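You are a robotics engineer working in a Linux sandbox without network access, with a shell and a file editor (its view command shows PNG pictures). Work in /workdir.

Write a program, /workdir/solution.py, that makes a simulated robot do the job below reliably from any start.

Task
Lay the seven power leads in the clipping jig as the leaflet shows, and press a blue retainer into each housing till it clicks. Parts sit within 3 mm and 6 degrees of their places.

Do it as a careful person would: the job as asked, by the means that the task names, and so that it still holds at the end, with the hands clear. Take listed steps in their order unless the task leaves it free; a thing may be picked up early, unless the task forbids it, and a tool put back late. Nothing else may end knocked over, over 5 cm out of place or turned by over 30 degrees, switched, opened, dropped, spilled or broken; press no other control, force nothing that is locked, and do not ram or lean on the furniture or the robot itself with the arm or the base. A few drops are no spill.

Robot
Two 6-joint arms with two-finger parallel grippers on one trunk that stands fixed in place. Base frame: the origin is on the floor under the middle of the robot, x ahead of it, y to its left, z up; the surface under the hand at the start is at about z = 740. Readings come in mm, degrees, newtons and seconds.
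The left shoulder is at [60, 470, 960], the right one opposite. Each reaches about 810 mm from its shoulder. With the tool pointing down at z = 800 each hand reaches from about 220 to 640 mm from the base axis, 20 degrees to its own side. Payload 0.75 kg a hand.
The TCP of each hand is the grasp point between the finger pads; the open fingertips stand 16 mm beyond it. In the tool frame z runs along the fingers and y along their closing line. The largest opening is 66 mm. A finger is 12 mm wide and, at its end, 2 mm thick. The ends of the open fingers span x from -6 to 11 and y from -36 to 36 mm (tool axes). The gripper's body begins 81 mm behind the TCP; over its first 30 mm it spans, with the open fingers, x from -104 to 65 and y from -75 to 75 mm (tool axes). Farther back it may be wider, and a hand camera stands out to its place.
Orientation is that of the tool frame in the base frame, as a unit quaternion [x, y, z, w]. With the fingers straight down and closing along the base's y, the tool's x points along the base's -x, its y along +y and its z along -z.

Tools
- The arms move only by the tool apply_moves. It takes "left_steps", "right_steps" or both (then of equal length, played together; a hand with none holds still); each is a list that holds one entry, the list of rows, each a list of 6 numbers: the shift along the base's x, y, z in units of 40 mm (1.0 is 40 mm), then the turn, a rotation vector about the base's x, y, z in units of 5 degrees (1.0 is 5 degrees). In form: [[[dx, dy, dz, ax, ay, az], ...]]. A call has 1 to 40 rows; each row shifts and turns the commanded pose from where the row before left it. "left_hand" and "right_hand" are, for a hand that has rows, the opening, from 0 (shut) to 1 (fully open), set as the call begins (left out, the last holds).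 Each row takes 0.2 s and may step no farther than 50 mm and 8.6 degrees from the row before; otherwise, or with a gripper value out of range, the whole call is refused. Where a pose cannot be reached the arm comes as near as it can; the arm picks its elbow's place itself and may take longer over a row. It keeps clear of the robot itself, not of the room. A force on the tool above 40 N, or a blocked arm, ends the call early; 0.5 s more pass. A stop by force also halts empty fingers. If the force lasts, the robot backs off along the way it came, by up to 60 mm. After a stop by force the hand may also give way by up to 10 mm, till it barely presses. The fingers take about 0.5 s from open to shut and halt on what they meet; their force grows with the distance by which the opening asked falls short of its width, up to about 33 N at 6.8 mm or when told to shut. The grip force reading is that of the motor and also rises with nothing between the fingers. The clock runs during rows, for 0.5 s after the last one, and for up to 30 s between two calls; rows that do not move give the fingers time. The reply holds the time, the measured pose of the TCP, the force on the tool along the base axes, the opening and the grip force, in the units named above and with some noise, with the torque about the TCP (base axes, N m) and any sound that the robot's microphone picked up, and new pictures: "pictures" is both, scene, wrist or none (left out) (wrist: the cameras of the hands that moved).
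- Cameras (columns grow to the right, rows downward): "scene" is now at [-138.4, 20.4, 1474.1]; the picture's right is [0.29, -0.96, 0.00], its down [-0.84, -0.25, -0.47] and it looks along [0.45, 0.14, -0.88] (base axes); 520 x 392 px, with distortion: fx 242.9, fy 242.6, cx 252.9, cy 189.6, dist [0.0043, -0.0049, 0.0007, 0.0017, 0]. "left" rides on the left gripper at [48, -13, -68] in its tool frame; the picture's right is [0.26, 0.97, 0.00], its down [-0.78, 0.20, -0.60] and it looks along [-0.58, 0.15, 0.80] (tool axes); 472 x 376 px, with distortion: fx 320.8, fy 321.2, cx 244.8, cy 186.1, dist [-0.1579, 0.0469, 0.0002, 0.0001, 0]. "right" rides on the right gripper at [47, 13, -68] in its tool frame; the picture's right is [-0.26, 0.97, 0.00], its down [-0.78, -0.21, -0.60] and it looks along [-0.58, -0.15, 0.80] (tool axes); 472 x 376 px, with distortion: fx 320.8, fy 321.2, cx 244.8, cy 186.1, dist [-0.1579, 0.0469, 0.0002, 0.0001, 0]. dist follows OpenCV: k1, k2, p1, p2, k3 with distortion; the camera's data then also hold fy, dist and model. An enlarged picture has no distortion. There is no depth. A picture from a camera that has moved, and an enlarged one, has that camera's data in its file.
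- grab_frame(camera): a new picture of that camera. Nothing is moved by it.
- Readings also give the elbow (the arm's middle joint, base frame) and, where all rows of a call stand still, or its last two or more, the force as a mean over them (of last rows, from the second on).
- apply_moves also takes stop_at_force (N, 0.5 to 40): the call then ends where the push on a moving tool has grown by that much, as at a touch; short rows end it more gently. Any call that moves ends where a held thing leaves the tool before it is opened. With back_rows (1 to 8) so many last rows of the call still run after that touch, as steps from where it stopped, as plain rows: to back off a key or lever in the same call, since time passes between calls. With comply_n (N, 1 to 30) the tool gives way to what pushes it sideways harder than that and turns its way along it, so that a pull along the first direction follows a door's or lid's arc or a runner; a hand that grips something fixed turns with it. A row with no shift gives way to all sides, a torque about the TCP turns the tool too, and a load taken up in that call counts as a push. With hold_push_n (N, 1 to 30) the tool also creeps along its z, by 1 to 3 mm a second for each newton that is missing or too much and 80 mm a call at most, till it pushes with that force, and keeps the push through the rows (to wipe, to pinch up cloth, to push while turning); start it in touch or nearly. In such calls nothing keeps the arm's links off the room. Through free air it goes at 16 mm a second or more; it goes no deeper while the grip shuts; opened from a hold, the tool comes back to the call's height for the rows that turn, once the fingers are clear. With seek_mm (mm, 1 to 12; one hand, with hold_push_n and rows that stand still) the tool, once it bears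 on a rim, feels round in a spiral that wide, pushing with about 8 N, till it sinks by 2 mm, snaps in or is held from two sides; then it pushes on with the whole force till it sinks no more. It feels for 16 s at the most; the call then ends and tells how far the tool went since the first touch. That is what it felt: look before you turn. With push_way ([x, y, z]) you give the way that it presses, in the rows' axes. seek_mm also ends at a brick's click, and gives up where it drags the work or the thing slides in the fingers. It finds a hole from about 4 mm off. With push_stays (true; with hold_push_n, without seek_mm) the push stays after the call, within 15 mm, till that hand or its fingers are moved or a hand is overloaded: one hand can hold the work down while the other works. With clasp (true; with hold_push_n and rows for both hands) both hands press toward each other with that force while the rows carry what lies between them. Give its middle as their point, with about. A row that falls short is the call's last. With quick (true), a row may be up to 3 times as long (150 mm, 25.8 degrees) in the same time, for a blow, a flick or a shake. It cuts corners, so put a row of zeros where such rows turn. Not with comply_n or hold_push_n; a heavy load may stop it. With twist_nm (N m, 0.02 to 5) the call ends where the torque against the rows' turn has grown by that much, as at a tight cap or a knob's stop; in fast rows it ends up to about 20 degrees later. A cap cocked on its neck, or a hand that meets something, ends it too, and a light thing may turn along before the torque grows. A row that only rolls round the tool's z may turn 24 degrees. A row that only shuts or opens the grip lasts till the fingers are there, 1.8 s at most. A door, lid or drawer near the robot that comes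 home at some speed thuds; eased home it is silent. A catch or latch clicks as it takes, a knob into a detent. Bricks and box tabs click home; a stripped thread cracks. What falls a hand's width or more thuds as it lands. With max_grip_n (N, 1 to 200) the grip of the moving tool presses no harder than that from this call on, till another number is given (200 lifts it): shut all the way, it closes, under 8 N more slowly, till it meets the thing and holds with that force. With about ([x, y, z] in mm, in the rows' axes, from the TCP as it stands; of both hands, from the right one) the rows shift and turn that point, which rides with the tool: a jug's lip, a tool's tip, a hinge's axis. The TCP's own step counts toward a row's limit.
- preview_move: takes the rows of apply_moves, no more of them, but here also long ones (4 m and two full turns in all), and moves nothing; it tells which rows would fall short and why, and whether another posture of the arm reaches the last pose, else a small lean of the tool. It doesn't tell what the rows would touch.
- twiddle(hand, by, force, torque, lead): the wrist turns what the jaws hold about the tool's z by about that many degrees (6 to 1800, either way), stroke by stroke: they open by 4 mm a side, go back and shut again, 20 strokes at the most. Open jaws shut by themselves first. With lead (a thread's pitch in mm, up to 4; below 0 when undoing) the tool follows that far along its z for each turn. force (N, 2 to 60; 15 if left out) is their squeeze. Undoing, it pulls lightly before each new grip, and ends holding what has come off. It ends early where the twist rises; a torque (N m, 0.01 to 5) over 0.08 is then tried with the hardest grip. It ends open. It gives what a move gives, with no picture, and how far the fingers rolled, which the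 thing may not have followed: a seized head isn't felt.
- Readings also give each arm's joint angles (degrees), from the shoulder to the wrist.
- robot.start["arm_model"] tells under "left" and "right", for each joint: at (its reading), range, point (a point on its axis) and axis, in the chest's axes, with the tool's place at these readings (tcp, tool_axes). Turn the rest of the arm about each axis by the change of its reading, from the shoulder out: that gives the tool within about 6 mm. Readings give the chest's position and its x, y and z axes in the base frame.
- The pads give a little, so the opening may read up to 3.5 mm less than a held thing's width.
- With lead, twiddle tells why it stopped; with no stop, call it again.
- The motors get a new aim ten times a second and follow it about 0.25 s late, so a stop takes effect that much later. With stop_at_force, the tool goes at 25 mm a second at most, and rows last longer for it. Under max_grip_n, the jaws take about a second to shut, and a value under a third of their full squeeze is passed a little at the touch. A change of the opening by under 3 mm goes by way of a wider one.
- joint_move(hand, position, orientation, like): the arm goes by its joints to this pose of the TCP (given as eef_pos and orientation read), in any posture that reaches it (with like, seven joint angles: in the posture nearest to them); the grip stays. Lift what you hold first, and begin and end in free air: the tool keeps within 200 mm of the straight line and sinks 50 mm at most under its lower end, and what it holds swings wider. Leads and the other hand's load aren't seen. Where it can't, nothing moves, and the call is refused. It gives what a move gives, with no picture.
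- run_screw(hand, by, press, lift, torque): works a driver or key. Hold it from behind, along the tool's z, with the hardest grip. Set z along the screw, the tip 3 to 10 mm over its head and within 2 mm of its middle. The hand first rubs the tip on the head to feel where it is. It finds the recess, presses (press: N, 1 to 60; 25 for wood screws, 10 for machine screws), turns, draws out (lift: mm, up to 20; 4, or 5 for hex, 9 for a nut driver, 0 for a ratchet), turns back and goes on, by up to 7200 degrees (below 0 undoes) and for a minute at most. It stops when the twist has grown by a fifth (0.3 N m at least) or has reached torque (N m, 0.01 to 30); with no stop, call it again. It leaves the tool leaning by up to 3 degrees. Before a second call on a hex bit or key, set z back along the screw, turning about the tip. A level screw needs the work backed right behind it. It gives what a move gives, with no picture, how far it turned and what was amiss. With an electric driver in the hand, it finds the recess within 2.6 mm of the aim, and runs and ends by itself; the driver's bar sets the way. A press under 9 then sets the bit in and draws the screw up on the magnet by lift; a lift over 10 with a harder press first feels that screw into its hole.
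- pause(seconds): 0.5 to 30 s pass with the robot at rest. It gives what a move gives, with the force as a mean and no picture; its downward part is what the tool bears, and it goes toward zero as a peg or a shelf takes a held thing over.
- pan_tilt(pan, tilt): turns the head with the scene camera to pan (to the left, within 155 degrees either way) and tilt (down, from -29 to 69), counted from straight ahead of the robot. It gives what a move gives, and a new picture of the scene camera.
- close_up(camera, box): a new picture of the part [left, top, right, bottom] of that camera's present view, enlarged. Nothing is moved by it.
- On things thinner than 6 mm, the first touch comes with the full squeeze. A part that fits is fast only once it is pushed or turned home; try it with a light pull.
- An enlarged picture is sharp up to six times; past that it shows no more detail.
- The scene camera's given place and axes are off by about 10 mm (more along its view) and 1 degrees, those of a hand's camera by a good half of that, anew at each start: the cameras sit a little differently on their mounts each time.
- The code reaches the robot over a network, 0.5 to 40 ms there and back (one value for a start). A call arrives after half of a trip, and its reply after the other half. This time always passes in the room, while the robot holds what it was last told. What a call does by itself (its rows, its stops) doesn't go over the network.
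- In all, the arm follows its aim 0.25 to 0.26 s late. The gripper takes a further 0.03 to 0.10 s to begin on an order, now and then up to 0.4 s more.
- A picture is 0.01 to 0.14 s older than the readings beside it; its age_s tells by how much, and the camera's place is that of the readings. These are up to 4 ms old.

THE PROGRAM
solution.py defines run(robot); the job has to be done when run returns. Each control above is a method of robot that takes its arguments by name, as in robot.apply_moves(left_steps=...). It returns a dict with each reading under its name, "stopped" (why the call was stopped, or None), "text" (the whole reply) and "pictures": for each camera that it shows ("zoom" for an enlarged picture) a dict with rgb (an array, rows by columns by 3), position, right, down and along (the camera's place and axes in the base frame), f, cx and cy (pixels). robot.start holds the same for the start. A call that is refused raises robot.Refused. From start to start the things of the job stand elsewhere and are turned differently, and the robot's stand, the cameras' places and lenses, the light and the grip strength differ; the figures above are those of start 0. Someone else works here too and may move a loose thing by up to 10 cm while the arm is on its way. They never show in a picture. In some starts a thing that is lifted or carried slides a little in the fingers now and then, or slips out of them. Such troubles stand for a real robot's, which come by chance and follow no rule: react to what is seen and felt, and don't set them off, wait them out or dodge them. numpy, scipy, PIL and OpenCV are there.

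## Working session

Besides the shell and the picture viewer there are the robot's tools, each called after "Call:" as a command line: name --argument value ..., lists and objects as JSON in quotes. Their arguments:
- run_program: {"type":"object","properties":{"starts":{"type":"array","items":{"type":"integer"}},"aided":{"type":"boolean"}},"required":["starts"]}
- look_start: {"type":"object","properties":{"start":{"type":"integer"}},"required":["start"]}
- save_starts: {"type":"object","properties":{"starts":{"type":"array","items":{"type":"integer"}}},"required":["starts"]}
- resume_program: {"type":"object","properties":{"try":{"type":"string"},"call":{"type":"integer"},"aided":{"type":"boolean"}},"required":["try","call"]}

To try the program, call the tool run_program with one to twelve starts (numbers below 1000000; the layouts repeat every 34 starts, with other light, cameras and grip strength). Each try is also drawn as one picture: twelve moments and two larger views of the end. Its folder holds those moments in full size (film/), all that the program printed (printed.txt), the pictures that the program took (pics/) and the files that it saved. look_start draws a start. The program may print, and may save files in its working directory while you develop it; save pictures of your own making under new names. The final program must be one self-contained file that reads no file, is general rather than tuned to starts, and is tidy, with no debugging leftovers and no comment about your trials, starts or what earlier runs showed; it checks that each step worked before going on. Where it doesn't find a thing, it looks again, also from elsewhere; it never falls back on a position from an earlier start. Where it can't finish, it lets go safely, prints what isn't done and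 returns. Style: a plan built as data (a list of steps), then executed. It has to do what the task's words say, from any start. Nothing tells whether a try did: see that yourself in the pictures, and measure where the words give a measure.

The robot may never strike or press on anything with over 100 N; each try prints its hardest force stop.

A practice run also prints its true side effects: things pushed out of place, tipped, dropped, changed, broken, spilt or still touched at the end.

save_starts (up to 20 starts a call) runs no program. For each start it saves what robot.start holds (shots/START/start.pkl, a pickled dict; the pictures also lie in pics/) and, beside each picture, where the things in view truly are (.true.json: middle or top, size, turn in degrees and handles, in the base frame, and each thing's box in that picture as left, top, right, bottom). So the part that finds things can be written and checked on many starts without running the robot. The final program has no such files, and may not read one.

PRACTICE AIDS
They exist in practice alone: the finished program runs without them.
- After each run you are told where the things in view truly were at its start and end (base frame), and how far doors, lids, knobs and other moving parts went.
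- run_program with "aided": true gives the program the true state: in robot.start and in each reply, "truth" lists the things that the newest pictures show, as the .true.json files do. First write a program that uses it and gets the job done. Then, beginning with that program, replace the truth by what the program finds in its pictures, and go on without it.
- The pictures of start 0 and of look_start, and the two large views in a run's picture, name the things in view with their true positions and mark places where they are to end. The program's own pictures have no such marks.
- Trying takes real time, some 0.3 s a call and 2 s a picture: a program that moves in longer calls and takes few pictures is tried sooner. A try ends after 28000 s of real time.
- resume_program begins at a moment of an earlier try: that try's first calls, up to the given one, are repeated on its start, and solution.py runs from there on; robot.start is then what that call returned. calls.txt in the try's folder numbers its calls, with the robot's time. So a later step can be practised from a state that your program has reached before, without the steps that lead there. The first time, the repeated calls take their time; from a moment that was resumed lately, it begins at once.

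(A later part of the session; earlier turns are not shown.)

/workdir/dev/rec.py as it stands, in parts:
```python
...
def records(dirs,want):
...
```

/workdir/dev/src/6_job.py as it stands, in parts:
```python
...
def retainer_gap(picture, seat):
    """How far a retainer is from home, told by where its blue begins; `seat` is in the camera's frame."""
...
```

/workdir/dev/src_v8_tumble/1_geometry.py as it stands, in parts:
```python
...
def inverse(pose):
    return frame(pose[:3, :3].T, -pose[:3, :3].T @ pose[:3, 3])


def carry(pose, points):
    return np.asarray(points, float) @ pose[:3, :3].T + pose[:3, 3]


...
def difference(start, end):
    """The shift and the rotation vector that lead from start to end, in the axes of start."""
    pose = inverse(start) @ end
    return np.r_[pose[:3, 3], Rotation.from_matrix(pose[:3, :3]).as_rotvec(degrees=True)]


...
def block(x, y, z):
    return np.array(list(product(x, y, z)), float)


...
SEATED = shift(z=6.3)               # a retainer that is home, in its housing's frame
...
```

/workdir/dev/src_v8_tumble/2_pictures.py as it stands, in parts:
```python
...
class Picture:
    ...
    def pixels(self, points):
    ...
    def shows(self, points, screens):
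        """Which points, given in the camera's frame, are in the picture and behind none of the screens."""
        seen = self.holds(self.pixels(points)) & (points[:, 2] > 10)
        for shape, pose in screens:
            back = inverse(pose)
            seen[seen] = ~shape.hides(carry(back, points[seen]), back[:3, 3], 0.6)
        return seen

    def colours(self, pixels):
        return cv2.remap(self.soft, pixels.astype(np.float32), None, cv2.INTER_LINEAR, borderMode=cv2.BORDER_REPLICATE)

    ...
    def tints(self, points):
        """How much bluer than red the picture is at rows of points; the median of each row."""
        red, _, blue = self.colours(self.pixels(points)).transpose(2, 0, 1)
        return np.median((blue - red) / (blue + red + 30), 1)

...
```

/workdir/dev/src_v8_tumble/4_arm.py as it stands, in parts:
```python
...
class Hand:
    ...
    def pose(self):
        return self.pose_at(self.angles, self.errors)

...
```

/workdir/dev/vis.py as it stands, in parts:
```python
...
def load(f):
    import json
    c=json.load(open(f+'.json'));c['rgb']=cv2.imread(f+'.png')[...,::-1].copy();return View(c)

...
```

View /tmp/m.png

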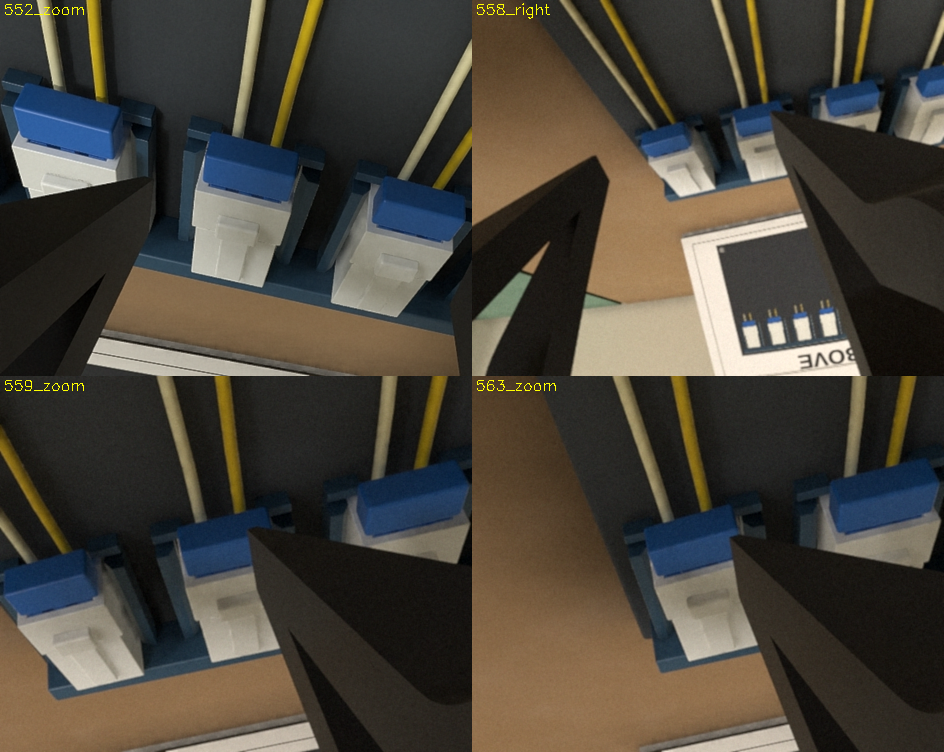

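```bash
cd /workdir/runs/034_start50; n=$(grep -n 'press -2 call 820' printed.txt | head -1 | cut -d: -f1); sed -n "$((n-6)),\$p" printed.txt | grep -v 'nudge' | cut -c1-170 | awk '{ if ($1+0 < 980 || $1+0>1125) print }' | grep -v 'examined [0-3-]* 3' | head -110
```

```text
 859.4 inspect -2 call 815
 864.8   mv r tip [ -72.7 -102.5   45.4] err [ 0.4 -0.9  0.4] b [0. 0. 0.] F [2. 2. 4.] w 66.0
 866.4    fit#434 call 819 jig sup 0.79/224 d [ 0.28  0.04 -0.02  0.04 -0.02 -0.06] chi 0.2
 866.4    fit#435 call 820 hou sup 0.70/82 d [ 0.07 -0.63  0.02  0.02 -0.03  1.32] chi 2.1
 866.4    fit#436 call 820 hou sup 0.56/66 d [ 4.52  0.53  5.64 -2.66  0.6   1.83] chi 5.0
 866.4 examined -2 2 EXPECTED 1
 866.4 press -2 call 820
 868.9   mv r tip [ -72.6 -102.2   80.6] err [0.3 0.7 0.6] b [0. 0. 0.] F [ 1.  1. -5.] w 53.0
 871.5   mv r tip [-83.3 -80.7  39.5] err [ 0.3 -0.7  1. ] b [0. 0. 0.] F [-0.  0.  4.] w 53.0
 871.5    fit#437 call 824 jig sup 0.93/295 d [-0.08  0.23  0.08  0.06  0.03 -0.02] chi 0.4
 873.8   mv r tip [-82.4 -80.4  13. ] err [ 1.3 -0.4  0.5] b [ 0.2 -0.4  0.6] F [-4. -9.  3.] w 0.0
 875.1   mv r tip [-68.9 -80.2   8.3] err [-0.2 -0.2 -0.3] b [ 1.  -0.6  0.8] F [-4. -8.  2.] w 0.0
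 884.2   lean 1.5 tip [-42.  -82.7   8.3] F [-4. -6.  4.]
 885.1   lean 3 tip [-38.3 -85.1   9.2] F [-2. -3.  2.]
 886.0   lean 5 tip [-32.4 -89.9   9.4] F [-0. -1.  1.]
 887.0   lean 7 tip [-31.2 -90.5   9.5] F [-4. -5.  3.]
 888.1   lean 10 tip [-30.6 -90.9   9.6] F [-6. -2.  1.]
 890.8   mv r tip [-69.3 -79.2  43. ] err [-0.7  0.8 -0.5] b [ 0.9 -0.7  0.7] F [ 5.  8. -6.] w 0.0
 892.2    fit#438 call 845 jig sup 0.89/322 d [-0.05 -0.37 -0.18 -0.03 -0.01 -0.05] chi 0.9
 892.2    fit#439 call 846 hou sup 0.55/98 d [ 0.43 -0.13  0.04  0.02  0.02 -0.57] chi 1.2
 892.2    fit#440 call 846 hou sup 0.52/102 d [ 4.09  2.12  6.29 -6.58 -0.82 -0.51] chi 5.7
 892.2 examined -2 0 EXPECTED 3
 892.2 clip -1 call 846
 892.2 clip 0 call 846
 892.2 clip 1 call 846
 892.2 clip 2 call 846
 892.2 clip 3 call 846
 892.2 inspect 3 call 846
 894.5   mv r tip [-69.1 -78.4  80.1] err [0.6 0.8 0.1] b [ 0.9 -0.7  0.7] F [ 1.  1. -5.] w 52.6
 899.7   mv l tip [-66.6 132.5  44.9] err [-0.7  0.4 -0.1] b [0. 0. 0.] F [ 0. -0.  3.] w 66.0
 900.8    fit#441 call 852 jig sup 0.89/178 d [ 0.11  0.11  0.3   0.04 -0.04  0.01] chi 0.2
 900.8    fit#442 call 853 hou sup 1.00/70 d [ 0.37 -0.3   0.04  0.02 -0.17  0.18] chi 1.4
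 900.8    fit#443 call 853 hou sup 1.00/70 d [ 0.31 -0.33  0.06 -0.02 -0.55  0.23] chi 0.4
 900.8 inspect 2 call 853
 903.3   mv l tip [-65.6  93.   44.5] err [ 0.3  1.  -0.5] b [0. 0. 0.] F [-5.  7.  2.] w 53.0
 904.2    fit#444 call 856 jig sup 0.86/247 d [ 0.03  0.04 -0.05 -0.01 -0.02  0.01] chi 0.2
 904.2    fit#445 call 857 hou sup 1.00/70 d [ 0.13 -0.22  0.03  0.02 -0.14 -0.02] chi 1.0
 904.2    fit#446 call 857 hou sup 1.00/70 d [ 0.22 -0.23  0.02  0.01 -0.8   0.  ] chi 0.3
 904.2 inspect 1 call 857
 906.7   mv l tip [-65.4  52.4  45.2] err [0.5 0.4 0.2] b [0. 0. 0.] F [-5.  8.  1.] w 53.0
 907.6    fit#447 call 860 jig sup 0.89/280 d [ 0.05 -0.08 -0.08 -0.   -0.02 -0.01] chi 0.3
 907.6    fit#448 call 861 hou sup 1.00/70 d [ 0.24 -0.22  0.03  0.02 -0.15  0.1 ] chi 1.1
 907.6    fit#449 call 861 hou sup 0.99/70 d [ 0.2  -0.21  0.04  0.11 -0.47  0.14] chi 0.3
 907.6 inspect 0 call 861
 910.1   mv l tip [-65.5  12.8  44.8] err [ 0.4  0.8 -0.2] b [0. 0. 0.] F [-6.  9.  2.] w 53.0
 911.0    fit#450 call 864 jig sup 0.79/382 d [-0.01  0.06 -0.38 -0.02  0.03  0.01] chi 0.8
 911.0    fit#451 call 865 hou sup 0.99/70 d [ 0.27 -0.21  0.03  0.01 -0.11 -0.  ] chi 1.0
 911.0    fit#452 call 865 hou sup 0.99/75 d [ 0.19 -0.22  0.1  -0.02 -0.26  0.01] chi 0.3
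 911.0 inspect -1 call 865
 913.5   mv l tip [-65.7 -27.6  45.2] err [0.1 0.4 0.2] b [0. 0. 0.] F [-3.  4.  2.] w 53.0
 914.5    fit#453 call 868 jig sup 0.87/365 d [-0.31 -0.23 -0.13  0.02  0.02 -0.05] chi 0.8
 914.5    fit#454 call 869 hou sup 0.83/76 d [-0.88  0.38 -0.02 -0.01 -0.07  0.24] chi 2.1
 914.5    fit#455 call 869 hou sup 0.97/76 d [ 0.01  0.4   0.27 -0.07 -4.73 -0.08] chi 1.3
 914.5 inspect -2 call 869
 916.8   mv l tip [-65.2 -26.9  79.6] err [ 0.1  0.5 -0.4] b [0. 0. 0.] F [ 2. -1. -5.] w 53.0
 922.2   mv r tip [ -72.2 -103.2   45.8] err [ 0.9 -1.7  0.8] b [0. 0. 0.] F [1. 2. 3.] w 52.6
 923.1    fit#456 call 875 jig sup 0.77/259 d [-0.19  0.7   0.33  0.05 -0.02  0.13] chi 0.9
 923.1    fit#457 call 876 hou sup 0.66/67 d [ 0.43  1.06  0.01 -0.08  0.03  3.03] chi 4.1
 923.1    fit#458 call 876 hou sup 0.76/74 d [ 0.51  0.01  0.93 -5.09  7.05  2.12] chi 2.5
 923.1 examined -2 0 
 923.1 inspect -3 call 876
 925.4   mv r tip [ -73.6 -141.5   44.6] err [-0.5  0.1 -0.4] b [0. 0. 0.] F [ 6.  9. -4.] w 52.6
 926.3    fit#459 call 879 jig sup 0.70/199 d [-0.02 -0.29 -0.12 -0.05  0.   -0.01] chi 0.5
 926.3    fit#460 call 880 hou sup 1.00/60 d [-0.07  0.04  0.01 -0.02 -0.11  1.86] chi 2.0
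 926.3    fit#461 call 880 hou sup 1.00/67 d [-0.28 -0.18  0.13 -0.36 -0.59  2.25] chi 1.2
 926.3 lay 3 call 880
 926.3 lay 2 call 880
 926.3 lay 1 call 880
 926.3 lay -3 call 880
 926.3 lay 0 call 880
 926.3 lay -2 call 880
 926.3 survey call 880
 928.5   mv r tip [ -72.8 -141.6   80.6] err [ 0.7 -0.2  0.6] b [0. 0. 0.] F [ 1.  1. -5.] w 52.6
 930.4    sight lead 0.96(-35,120,0) 0.95(-35,-1,0) 0.95(-35,40,0) 0.94(-36,-121,2) 0.93(-35,81,-2) 0.91(-34,-41,2) 0.84(-14,-76,6)
 930.4    sight retainer 0.57(-37,123,62) 0.56(-37,44,-32) 0.55(-37,83,-32)
 930.4 inspect -2 call 889
 935.6   mv r tip [ -74.  -102.3   44.6] err [-0.9 -0.7 -0.4] b [0. 0. 0.] F [0. 0. 4.] w 52.6
 936.5    fit#462 call 893 jig sup 0.82/251 d [-0.16  0.04 -0.04 -0.02  0.    0.04] chi 0.3
 936.5    fit#463 call 894 hou sup 0.66/77 d [ 0.53  1.11  0.01 -0.08  0.03  2.74] chi 4.1
 936.5    fit#464 call 894 hou sup 0.72/102 d [ 0.44 -1.47  0.92  7.21  3.41 -0.54] chi 2.6
 936.5 examined -2 0 
 936.5    sight lead 0.88(-35,-120,2) 0.60(-16,-125,4)
 936.5    fit#465 call 895 hou sup 0.63/73 d [-0.98 -3.68 -3.96 -2.51  5.42 -0.  ] chi 2.1
 936.5    fit#466 call 895 hou sup 0.31/70 d [-7.11  0.91 -0.16 -2.07 -3.8   0.  ] chi 1.9
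 936.5    fit#467 call 895 hou sup 0.60/110 d [  2.88  -0.91 -11.43  11.04  11.7   -6.07] chi 4.7
 936.5    fit#468 call 895 hou sup 0.60/78 d [ 5.36  2.14  1.01 -0.28  0.84 -1.56] chi 1.2
 936.5    fit#469 call 895 hou sup 0.48/81 d [-2.37  4.7  -0.04 -3.38 10.95 22.89] chi 3.3
 936.5    fit#470 call 895 hou sup 0.35/48 d [ -2.65  -4.81  -0.57   7.16   5.69 -11.06] chi 2.4
 936.5    fit#471 call 895 hou sup 0.48/58 d [-2.17  5.56  0.54 -3.44 -1.45 -0.12] chi 1.5
 936.5    fit#472 call 895 hou sup 0.50/109 d [-0.39 -9.21  1.47 11.3  14.88  1.76] chi 3.6
 936.5    fit#473 call 895 hou sup 0.78/74 d [ 0.03  5.33  0.17  1.1   4.04 23.04] chi 2.9
 936.5    fit#474 call 895 hou sup 0.59/46 d [  0.18   9.37 -10.71  -4.91  17.09  -3.9 ] chi 4.1
 936.5    fit#475 call 895 hou sup 0.50/84 d [ 7.2   9.85  0.47 -6.6   5.91 12.01] chi 3.4
 936.5    fit#476 call 895 hou sup 0.45/71 d [ 0.16 -2.18 -0.5   0.4   8.3   3.58] chi 1.4
 936.5    fit#477 call 895 hou sup 0.30/116 d [ 10.7   15.03   3.68 -23.65   6.49  -6.89] chi 5.3
 936.5    fit#478 call 895 hou sup 0.47/64 d [ 1.78 -0.32 -1.68 -6.73  2.23 -7.24] chi 1.7
 936.5    fit#479 call 896 hou sup 0.82/39 d [ 1.31 -0.47  0.22  2.41 -2.16  2.95] chi 1.4
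 936.5    fit#480 call 896 hou sup 0.63/46 d [ 0.45 -0.67  0.23  0.01  0.04  0.91] chi 0.7
 936.5    measured [ -8.36 -87.37   0.29   2.3    4.62  91.83]
 936.5 approach right lead [ -8. -87.   0.   2.   5.  92.] cost 0.0 grasp [  0. -25.   0.] skew 0 end [-36. -80.   0.   0.   0.   0.]  stretch 579 548 call 896
 942.9   mv r tip [ -73.4 -102.2   79.8] err [ 0.6  0.2 -0.2] b [0. 0. 0.] F [-0.  1. -6.] w 52.6
 946.7   mv r tip [ -4.8 -99.2  49.7] err [-0.9 -1.1 -3.6] b [0. 0. 0.] F [-2. -2.  2.] w 52.6
 946.7    sight lead 0.71(-30,-69,9)
 946.7    fit#481 call 900 hou sup 0.92/115 d [  5.16  -5.4    9.35   1.34 -18.94  -0.67] chi 3.8
 946.7    fit#482 call 900 hou sup 0.49/118 d [-5.54 18.12  6.49  5.35 -1.73  9.1 ] chi 5.2
 946.7    fit#483 call 900 hou sup 0.55/99 d [ -0.23   0.98  17.3  -18.09 -14.17   6.96] chi 5.2
 946.7    fit#484 call 900 hou sup 0.47/118 d [ -7.52  16.25   1.16 -11.88   0.46   8.63] chi 5.0
 946.7    fit#485 call 900 hou sup 0.60/88 d [ -0.54 -12.69  14.11 -18.11 -14.81   2.98] chi 5.7
 946.7    fit#486 call 900 hou sup 0.51/121 d [ -7.58   4.46   5.3   -2.14 -19.13   6.25] chi 3.5
 946.7    fit#487 call 900 hou sup 0.47/106 d [ 7.09  0.61  6.09  3.77 -0.35 -5.91] chi 2.5
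```

```bash
cd /workdir/dev; cat rec.py; ls -d ../runs/* | sed 's/_start.*//' | uniq -c | tail -14; du -sh ../runs; df -h /workdir | tail -1; ls ../runs/030_start102 | head -5; ls ../runs/030_start102/*.pkl ../runs/029*/fits.pkl | wc -l
```

```text
"""recorded fits, with their pictures"""
import sys,glob,pickle,numpy as np,cv2
from replay import *
g=setup('');globals().update({k:v for k,v in g.items() if k[0]!='_'});g['fit']=fit=g['_fit']
np.set_printoptions(suppress=True,precision=1,linewidth=190)
SH={'jig':JIG,'hou':HOUSING,'ret':RETAINER,1:FINGERS[1],-1:FINGERS[-1]}
def records(dirs,want):
    for d in dirs:
        try: start,log=pickle.load(open(d+'/log.pkl','rb'));fits=pickle.load(open(d+'/fits.pkl','rb'))
        except Exception as e: continue
        load_pics(d,log);good=[x for x in log if not isinstance(x[2],str)]
        for f in fits:
            if len(f)<10 or not want(f): continue
            n,k,r=good[f[1]-1];p=Picture(list(r['pictures'].values())[0])
            p.pose,p.grain,p.screens=f[3],f[6],[(SH[a],T) for a,T in f[7]]
            yield d,f,p
      8 ../runs/021
     10 ../runs/022
      3 ../runs/023
      4 ../runs/024
      6 ../runs/025
      4 ../runs/026
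      4 ../runs/027
     12 ../runs/028
     12 ../runs/029
     12 ../runs/030
      7 ../runs/031
      3 ../runs/032
      4 ../runs/033
     12 ../runs/034
11G	../runs
/dev/vda        252G   13G   69G  16% /
calls.txt
film
film.png
fit001.jpg
fit002.jpg
14
```

```bash
cd /workdir/dev; cat > t_exam.py <<'EOF'
from rec import *
import collections
rows=[];last=None
TOP=np.array([(3,-8,16.75),(3,0,16.75),(3,8,16.75),(18,-7,16.75),(18,7,16.75),(32,-7,16.75),(32,7,16.75)])
for d,f,p in records(sys.argv[1:],lambda f:f[2]=='hou' and f[8]=='examine'):
    if last is None or last[1]!=f[1]: last=f;continue
    seated,near=last,f;last=None
    h=seated if seated[9]>near[9]-0.04 else near
    ch=difference(h[5],h[4]);seat=h[4]@SEATED
    nest=int(round((p.pose@h[5])[1,3]/40))
    pts=carry(seat,((-4,-6,8),(-4,6,8)));r,g_,b=p.colours(p.pixels(pts[None]))[0].T
    vis=p.shows(carry(seat,block((-10,0),(-7,7),(8,))),p.screens[:2]).mean()
    t=carry(h[4],TOP);v=p.shows(t,p.screens[:2]);c=p.colours(p.pixels(t[None]))[0]
    bar=carry(inverse(p.pose),block((0,),nest*40+np.array([-5,0,5]),(7,)))
    rows.append(dict(run=d.split('/')[-1],call=f[1],nest=nest,sup=h[9],s1=seated[9],s2=near[9],pos=np.abs(ch[:3]).max(),rot=np.linalg.norm(ch[3:]),ch=ch,
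      bg=(b/g_).min(),br=(b/r).min(),vis=vis,gap=retainer_gap(p,seat),top=c,topv=v,bar=p.tints(bar[None])[0]))
pickle.dump(rows,open('/tmp/exam_%s.pkl'%sys.argv[1].split('/')[-1],'wb'))
EOF
(python3 t_exam.py ../runs/030_* ../runs/032_* &  python3 t_exam.py ../runs/034_* ; wait); ls /tmp/exam_*; cat > /tmp/a.py <<'EOF'
import pickle,glob,numpy as np
np.set_printoptions(suppress=True,precision=2,linewidth=190)
R=sum((pickle.load(open(f,'rb')) for f in glob.glob('/tmp/exam_*.pkl')),[])
bad=lambda r:(r['run']=='034_start50' and r['call']>513 and r['nest'] in(-2,-1)) or r['run']=='032_start21'
G=[r for r in R if not bad(r)];print(len(G))
for r in R:
    c=r['top'][r['topv']];r['lo']=c.min(1).min()/c.min(1).max() if len(c) else 0;r['tint']=((c[:,2]-c[:,0])/(c[:,2]+c[:,0]+30)).max() if len(c) else 0
def show(r): print(r['run'],r['call'],r['nest'],*['%s %.2f'%(k,r[k]) for k in('sup','pos','rot','bg','br','vis','gap','bar','lo','tint')],r['topv'].sum(),r['ch'][3:].round(1))
for k,s in(('sup',1),('pos',-1),('rot',-1),('vis',1),('bar',-1),('lo',1),('tint',-1)):
    print('--',k);[show(r) for r in sorted(G,key=lambda r:s*r[k])[:4]]
C=[r for r in G if r['gap']<12];print('clipped',len(C),'gaps',np.percentile([r['gap'] for r in C],[0,1,50,95,99]))
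for k in('bg','br'): print('--',k);[show(r) for r in sorted(C,key=lambda r:r[k])[:3]]
print('--gap');[show(r) for r in sorted(C,key=lambda r:-r['gap'])[:8]]
print('--bad');[show(r) for r in R if bad(r) and (r['sup']<0.9 or r['rot']>3)]
EOF
python3 /tmp/a.py
```

```text
/tmp/exam_030_start102.pkl
/tmp/exam_034_start21.pkl
0
-- sup
-- pos
-- rot
-- vis
-- bar
-- lo
-- tintTraceback (most recent call last):
  File "/tmp/a.py", line 11, in <module>
    C=[r for r in G if r['gap']<12];print('clipped',len(C),'gaps',np.percentile([r['gap'] for r in C],[0,1,50,95,99]))
                                                                  ~~~~~~~~~~~~~^^^^^^^^^^^^^^^^^^^^^^^^^^^^^^^^^^^^^^
    return _quantile_unchecked(
        a, q, axis, out, overwrite_input, method, keepdims, weights)
    return _ureduce(a,
                    func=_quantile_ureduce_func,
    ...<5 lines>...
                    overwrite_input=overwrite_input,
                    method=method)
    r = func(a, **kwargs)
    result = _quantile(arr,
                       quantiles=q,
    ...<2 lines>...
                       out=out,
                       weights=wgt)
    slices_having_nans = np.isnan(arr[-1, ...])
                                  ~~~^^^^^^^^^
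IndexError: index -1 is out of bounds for axis 0 with size 0
```

```bash
cd /workdir/dev; sed -i "s/f\[8\]=='examine'/f[8]=='<genexpr>'/" t_exam.py; (python3 t_exam.py ../runs/030_* ../runs/032_* &  python3 t_exam.py ../runs/034_* ; wait); python3 /tmp/a.py
```

```text
566
-- sup
034_start22 515 2 sup 0.82 pos 0.34 rot 0.21 bg 1.66 br 3.45 vis 1.00 gap 0.25 bar -0.11 lo 0.81 tint -0.08 7 [ 0.  -0.1 -0.2]
030_start114 128 2 sup 0.83 pos 0.37 rot 0.35 bg 0.81 br 0.75 vis 1.00 gap inf bar -0.12 lo 0.70 tint -0.09 7 [-0.1 -0.2  0.3]
034_start22 552 3 sup 0.84 pos 0.21 rot 0.22 bg 1.58 br 2.86 vis 1.00 gap 0.25 bar -0.10 lo 0.74 tint -0.08 7 [-0.  -0.1  0.2]
030_start112 438 0 sup 0.85 pos 0.04 rot 0.08 bg 1.55 br 2.46 vis 1.00 gap 0.00 bar -0.05 lo 0.68 tint -0.03 7 [ 0.  -0.1  0. ]
-- pos
030_start112 236 -1 sup 0.95 pos 2.35 rot 12.73 bg 0.88 br 0.86 vis 1.00 gap inf bar -0.00 lo 0.93 tint 0.00 7 [12.7 -0.1  1. ]
030_start112 250 -1 sup 0.86 pos 2.12 rot 13.05 bg 0.89 br 0.82 vis 1.00 gap inf bar -0.03 lo 0.97 tint -0.03 7 [13.  -0.5  1.3]
034_start22 439 0 sup 0.89 pos 1.33 rot 1.03 bg 1.66 br 3.35 vis 1.00 gap 0.00 bar -0.11 lo 0.72 tint -0.07 7 [ 1.  -0.   0.1]
034_start22 401 -1 sup 0.97 pos 1.22 rot 1.13 bg 1.67 br 3.40 vis 1.00 gap 0.00 bar -0.11 lo 0.66 tint -0.07 7 [ 1.1 -0.   0.2]
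-- rot
030_start112 250 -1 sup 0.86 pos 2.12 rot 13.05 bg 0.89 br 0.82 vis 1.00 gap inf bar -0.03 lo 0.97 tint -0.03 7 [13.  -0.5  1.3]
030_start112 236 -1 sup 0.95 pos 2.35 rot 12.73 bg 0.88 br 0.86 vis 1.00 gap inf bar -0.00 lo 0.93 tint 0.00 7 [12.7 -0.1  1. ]
032_start23 538 0 sup 0.99 pos 0.52 rot 5.19 bg 1.68 br 3.18 vis 1.00 gap 0.25 bar -0.02 lo 0.67 tint -0.01 7 [ 0.1 -4.8 -1.9]
032_start23 408 0 sup 0.95 pos 0.46 rot 5.10 bg 1.57 br 2.67 vis 1.00 gap 0.00 bar -0.03 lo 0.59 tint -0.01 7 [ 0.1 -4.7 -1.9]
-- vis
034_start50 513 -2 sup 1.00 pos 0.46 rot 0.13 bg 0.90 br 0.83 vis 0.50 gap inf bar -0.08 lo 0.63 tint -0.06 4 [-0.  -0.1  0. ]
034_start50 517 -3 sup 0.93 pos 0.05 rot 1.98 bg 1.54 br 2.49 vis 0.75 gap 0.25 bar -0.08 lo 0.58 tint -0.06 5 [-0.  -0.1  2. ]
034_start50 701 -3 sup 0.98 pos 0.08 rot 2.17 bg 1.58 br 2.60 vis 0.75 gap 0.25 bar -0.07 lo 0.58 tint -0.06 5 [-0.  -0.1  2.2]
034_start50 880 -3 sup 1.00 pos 0.07 rot 1.87 bg 1.52 br 2.54 vis 0.75 gap 0.25 bar -0.08 lo 0.57 tint -0.06 5 [-0.  -0.1  1.9]
-- bar
030_start102 290 -3 sup 0.92 pos 0.46 rot 2.35 bg 0.93 br 0.96 vis 1.00 gap inf bar 0.03 lo 0.84 tint 0.03 7 [ 0.   0.  -2.4]
034_start54 290 -3 sup 0.93 pos 0.32 rot 3.66 bg 0.89 br 0.95 vis 1.00 gap inf bar 0.03 lo 0.93 tint 0.03 7 [ 0.6 -3.6  0. ]
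030_start102 140 0 sup 0.86 pos 0.45 rot 0.26 bg 0.92 br 0.94 vis 1.00 gap inf bar 0.03 lo 0.93 tint 0.03 7 [ 0.  -0.1  0.2]
034_start54 327 -3 sup 0.94 pos 0.15 rot 4.05 bg 1.65 br 3.13 vis 1.00 gap -0.50 bar 0.03 lo 0.97 tint 0.03 7 [ 0.3 -4.  -0.2]
-- lo
032_start23 331 -2 sup 0.96 pos 0.58 rot 1.08 bg 1.60 br 2.70 vis 1.00 gap 0.00 bar -0.02 lo 0.51 tint -0.01 7 [-0.  -1.1 -0.2]
034_start59 434 1 sup 0.92 pos 0.23 rot 0.15 bg 1.77 br 4.26 vis 1.00 gap 0.25 bar -0.07 lo 0.51 tint -0.04 7 [ 0.1 -0.1 -0.1]
034_start59 356 -1 sup 0.94 pos 0.08 rot 2.28 bg 1.78 br 4.01 vis 1.00 gap -0.25 bar -0.08 lo 0.54 tint -0.04 7 [ 0.8 -2.1 -0.2]
034_start59 559 -1 sup 0.99 pos 0.24 rot 0.14 bg 1.56 br 2.56 vis 1.00 gap 0.25 bar -0.05 lo 0.54 tint -0.04 7 [ 0.  -0.1 -0. ]
-- tint
030_start102 344 -3 sup 0.98 pos 0.60 rot 2.16 bg 1.66 br 2.81 vis 1.00 gap 0.00 bar 0.02 lo 0.65 tint 0.04 7 [ 0.1 -2.  -0.8]
030_start102 597 -1 sup 0.99 pos 0.22 rot 0.15 bg 1.73 br 3.43 vis 1.00 gap 0.50 bar 0.03 lo 0.69 tint 0.04 7 [ 0.  -0.1  0. ]
030_start102 290 -3 sup 0.92 pos 0.46 rot 2.35 bg 0.93 br 0.96 vis 1.00 gap inf bar 0.03 lo 0.84 tint 0.03 7 [ 0.   0.  -2.4]
030_start102 140 0 sup 0.86 pos 0.45 rot 0.26 bg 0.92 br 0.94 vis 1.00 gap inf bar 0.03 lo 0.93 tint 0.03 7 [ 0.  -0.1  0.2]
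clipped 381 gaps [-1.   -0.5   0.25  0.5   0.55]
-- bg
030_start114 420 0 sup 0.95 pos 0.47 rot 0.27 bg 1.42 br 2.17 vis 1.00 gap 0.00 bar -0.07 lo 0.61 tint -0.05 7 [-0.  -0.1 -0.3]
030_start114 380 -1 sup 0.97 pos 0.19 rot 0.15 bg 1.44 br 2.25 vis 1.00 gap 0.00 bar -0.06 lo 0.67 tint -0.06 7 [ 0.  -0.   0.1]
030_start114 559 -1 sup 0.94 pos 0.35 rot 0.17 bg 1.45 br 2.32 vis 1.00 gap 0.00 bar -0.07 lo 0.55 tint -0.06 7 [ 0.  -0.1  0.1]
-- br
030_start114 420 0 sup 0.95 pos 0.47 rot 0.27 bg 1.42 br 2.17 vis 1.00 gap 0.00 bar -0.07 lo 0.61 tint -0.05 7 [-0.  -0.1 -0.3]
030_start114 380 -1 sup 0.97 pos 0.19 rot 0.15 bg 1.44 br 2.25 vis 1.00 gap 0.00 bar -0.06 lo 0.67 tint -0.06 7 [ 0.  -0.   0.1]
034_start58 420 -3 sup 0.92 pos 0.11 rot 0.12 bg 1.49 br 2.28 vis 1.00 gap 0.00 bar -0.05 lo 0.87 tint -0.05 7 [ 0.1 -0.1  0.1]
--gap
030_start114 360 -1 sup 0.97 pos 0.43 rot 0.65 bg 1.52 br 2.48 vis 1.00 gap 4.50 bar -0.11 lo 0.76 tint -0.07 7 [ 0.  -0.2  0.6]
034_start59 478 2 sup 0.95 pos 0.62 rot 0.53 bg 1.77 br 4.18 vis 1.00 gap 2.50 bar -0.07 lo 0.59 tint -0.04 7 [ 0.5 -0.1  0.1]
030_start103 524 3 sup 0.91 pos 0.44 rot 0.60 bg 1.89 br 4.66 vis 1.00 gap 2.50 bar -0.00 lo 0.75 tint 0.02 7 [-0.  -0.1  0.6]
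030_start113 458 0 sup 0.99 pos 0.53 rot 0.14 bg 1.61 br 2.97 vis 1.00 gap 0.75 bar -0.04 lo 0.69 tint -0.02 7 [ 0.  -0.1  0. ]
034_start22 556 3 sup 1.00 pos 0.28 rot 0.31 bg 1.59 br 3.00 vis 1.00 gap 0.50 bar -0.06 lo 0.81 tint -0.05 7 [ 0.  -0.2  0.3]
034_start22 560 2 sup 0.99 pos 0.32 rot 0.32 bg 1.59 br 2.90 vis 1.00 gap 0.50 bar -0.06 lo 0.77 tint -0.05 7 [ 0.  -0.2  0.3]
034_start50 256 -3 sup 0.93 pos 0.15 rot 2.31 bg 1.55 br 2.56 vis 1.00 gap 0.50 bar -0.09 lo 0.76 tint -0.06 7 [ 0.  -0.1  2.3]
034_start52 457 2 sup 0.95 pos 0.19 rot 0.12 bg 1.69 br 4.06 vis 1.00 gap 0.50 bar -0.06 lo 0.60 tint -0.02 7 [ 0.  -0.1  0.1]
--bad
034_start50 531 -2 sup 0.81 pos 0.43 rot 0.14 bg 0.87 br 0.80 vis 0.50 gap inf bar -0.08 lo 0.64 tint -0.06 4 [-0.  -0.1  0.1]
034_start50 639 -2 sup 0.97 pos 0.18 rot 5.01 bg 1.59 br 2.80 vis 1.00 gap 0.00 bar -0.07 lo 0.64 tint -0.03 7 [ 0.1 -4.8  1.5]
034_start50 667 -2 sup 0.92 pos 0.53 rot 5.18 bg 1.54 br 2.53 vis 1.00 gap 0.00 bar -0.06 lo 0.71 tint -0.05 7 [ 0.3 -5.2  0.2]
034_start50 690 -1 sup 0.97 pos 0.36 rot 4.74 bg 1.59 br 2.89 vis 1.00 gap 0.25 bar -0.05 lo 0.68 tint -0.03 7 [-0.  -4.7 -0. ]
034_start50 697 -2 sup 1.00 pos 0.37 rot 5.13 bg 0.91 br 0.83 vis 0.50 gap inf bar -0.08 lo 0.60 tint -0.06 4 [-0.1 -5.1 -0. ]
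034_start50 715 -2 sup 0.88 pos 0.58 rot 5.27 bg 0.99 br 0.96 vis 0.75 gap inf bar -0.09 lo 0.62 tint -0.06 5 [-0.8 -5.2 -0.1]
034_start50 820 -2 sup 0.70 pos 0.63 rot 1.33 bg 1.58 br 2.37 vis 0.75 gap -2.50 bar -0.10 lo 0.23 tint 0.37 5 [ 0.  -0.   1.3]
034_start50 846 -2 sup 0.55 pos 0.43 rot 0.57 bg 1.16 br 1.38 vis 1.00 gap inf bar 0.04 lo 0.13 tint 0.42 7 [ 0.   0.  -0.6]
034_start50 869 -1 sup 0.97 pos 0.40 rot 4.73 bg 1.62 br 2.97 vis 1.00 gap 0.00 bar -0.04 lo 0.68 tint -0.03 7 [-0.1 -4.7 -0.1]
034_start50 876 -2 sup 0.76 pos 0.93 rot 8.95 bg 0.85 br 0.78 vis 0.50 gap inf bar -0.11 lo 0.27 tint 0.36 4 [-5.1  7.   2.1]
034_start50 894 -2 sup 0.72 pos 1.47 rot 8.00 bg 0.93 br 0.89 vis 1.00 gap inf bar -0.10 lo 0.13 tint 0.38 7 [ 7.2  3.4 -0.5]
034_start50 920 -2 sup 0.73 pos 0.88 rot 3.27 bg 0.74 br 0.67 vis 0.75 gap inf bar -0.11 lo 0.22 tint 0.38 4 [-0.1  0.   3.3]
034_start50 1083 -1 sup 0.95 pos 0.40 rot 4.72 bg 1.60 br 2.97 vis 1.00 gap 0.00 bar -0.04 lo 0.69 tint -0.03 7 [ 0.  -4.7 -0. ]
034_start50 1090 -2 sup 0.69 pos 1.99 rot 6.45 bg 0.92 br 0.97 vis 1.00 gap inf bar -0.10 lo 0.14 tint 0.38 7 [ 5.2  3.7 -0.7]
032_start21 671 -1 sup 0.76 pos 0.03 rot 0.24 bg 1.04 br 1.16 vis 1.00 gap inf bar 0.32 lo 0.43 tint 0.31 7 [0.  0.  0.2]
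032_start21 735 -1 sup 0.80 pos 1.27 rot 2.97 bg 1.10 br 1.22 vis 1.00 gap inf bar 0.33 lo 0.19 tint 0.35 7 [-1.1  0.8 -2.7]
032_start21 863 -1 sup 0.69 pos 0.57 rot 1.14 bg 1.12 br 1.26 vis 1.00 gap inf bar 0.33 lo 0.12 tint 0.57 7 [ 0.   0.  -1.1]
```

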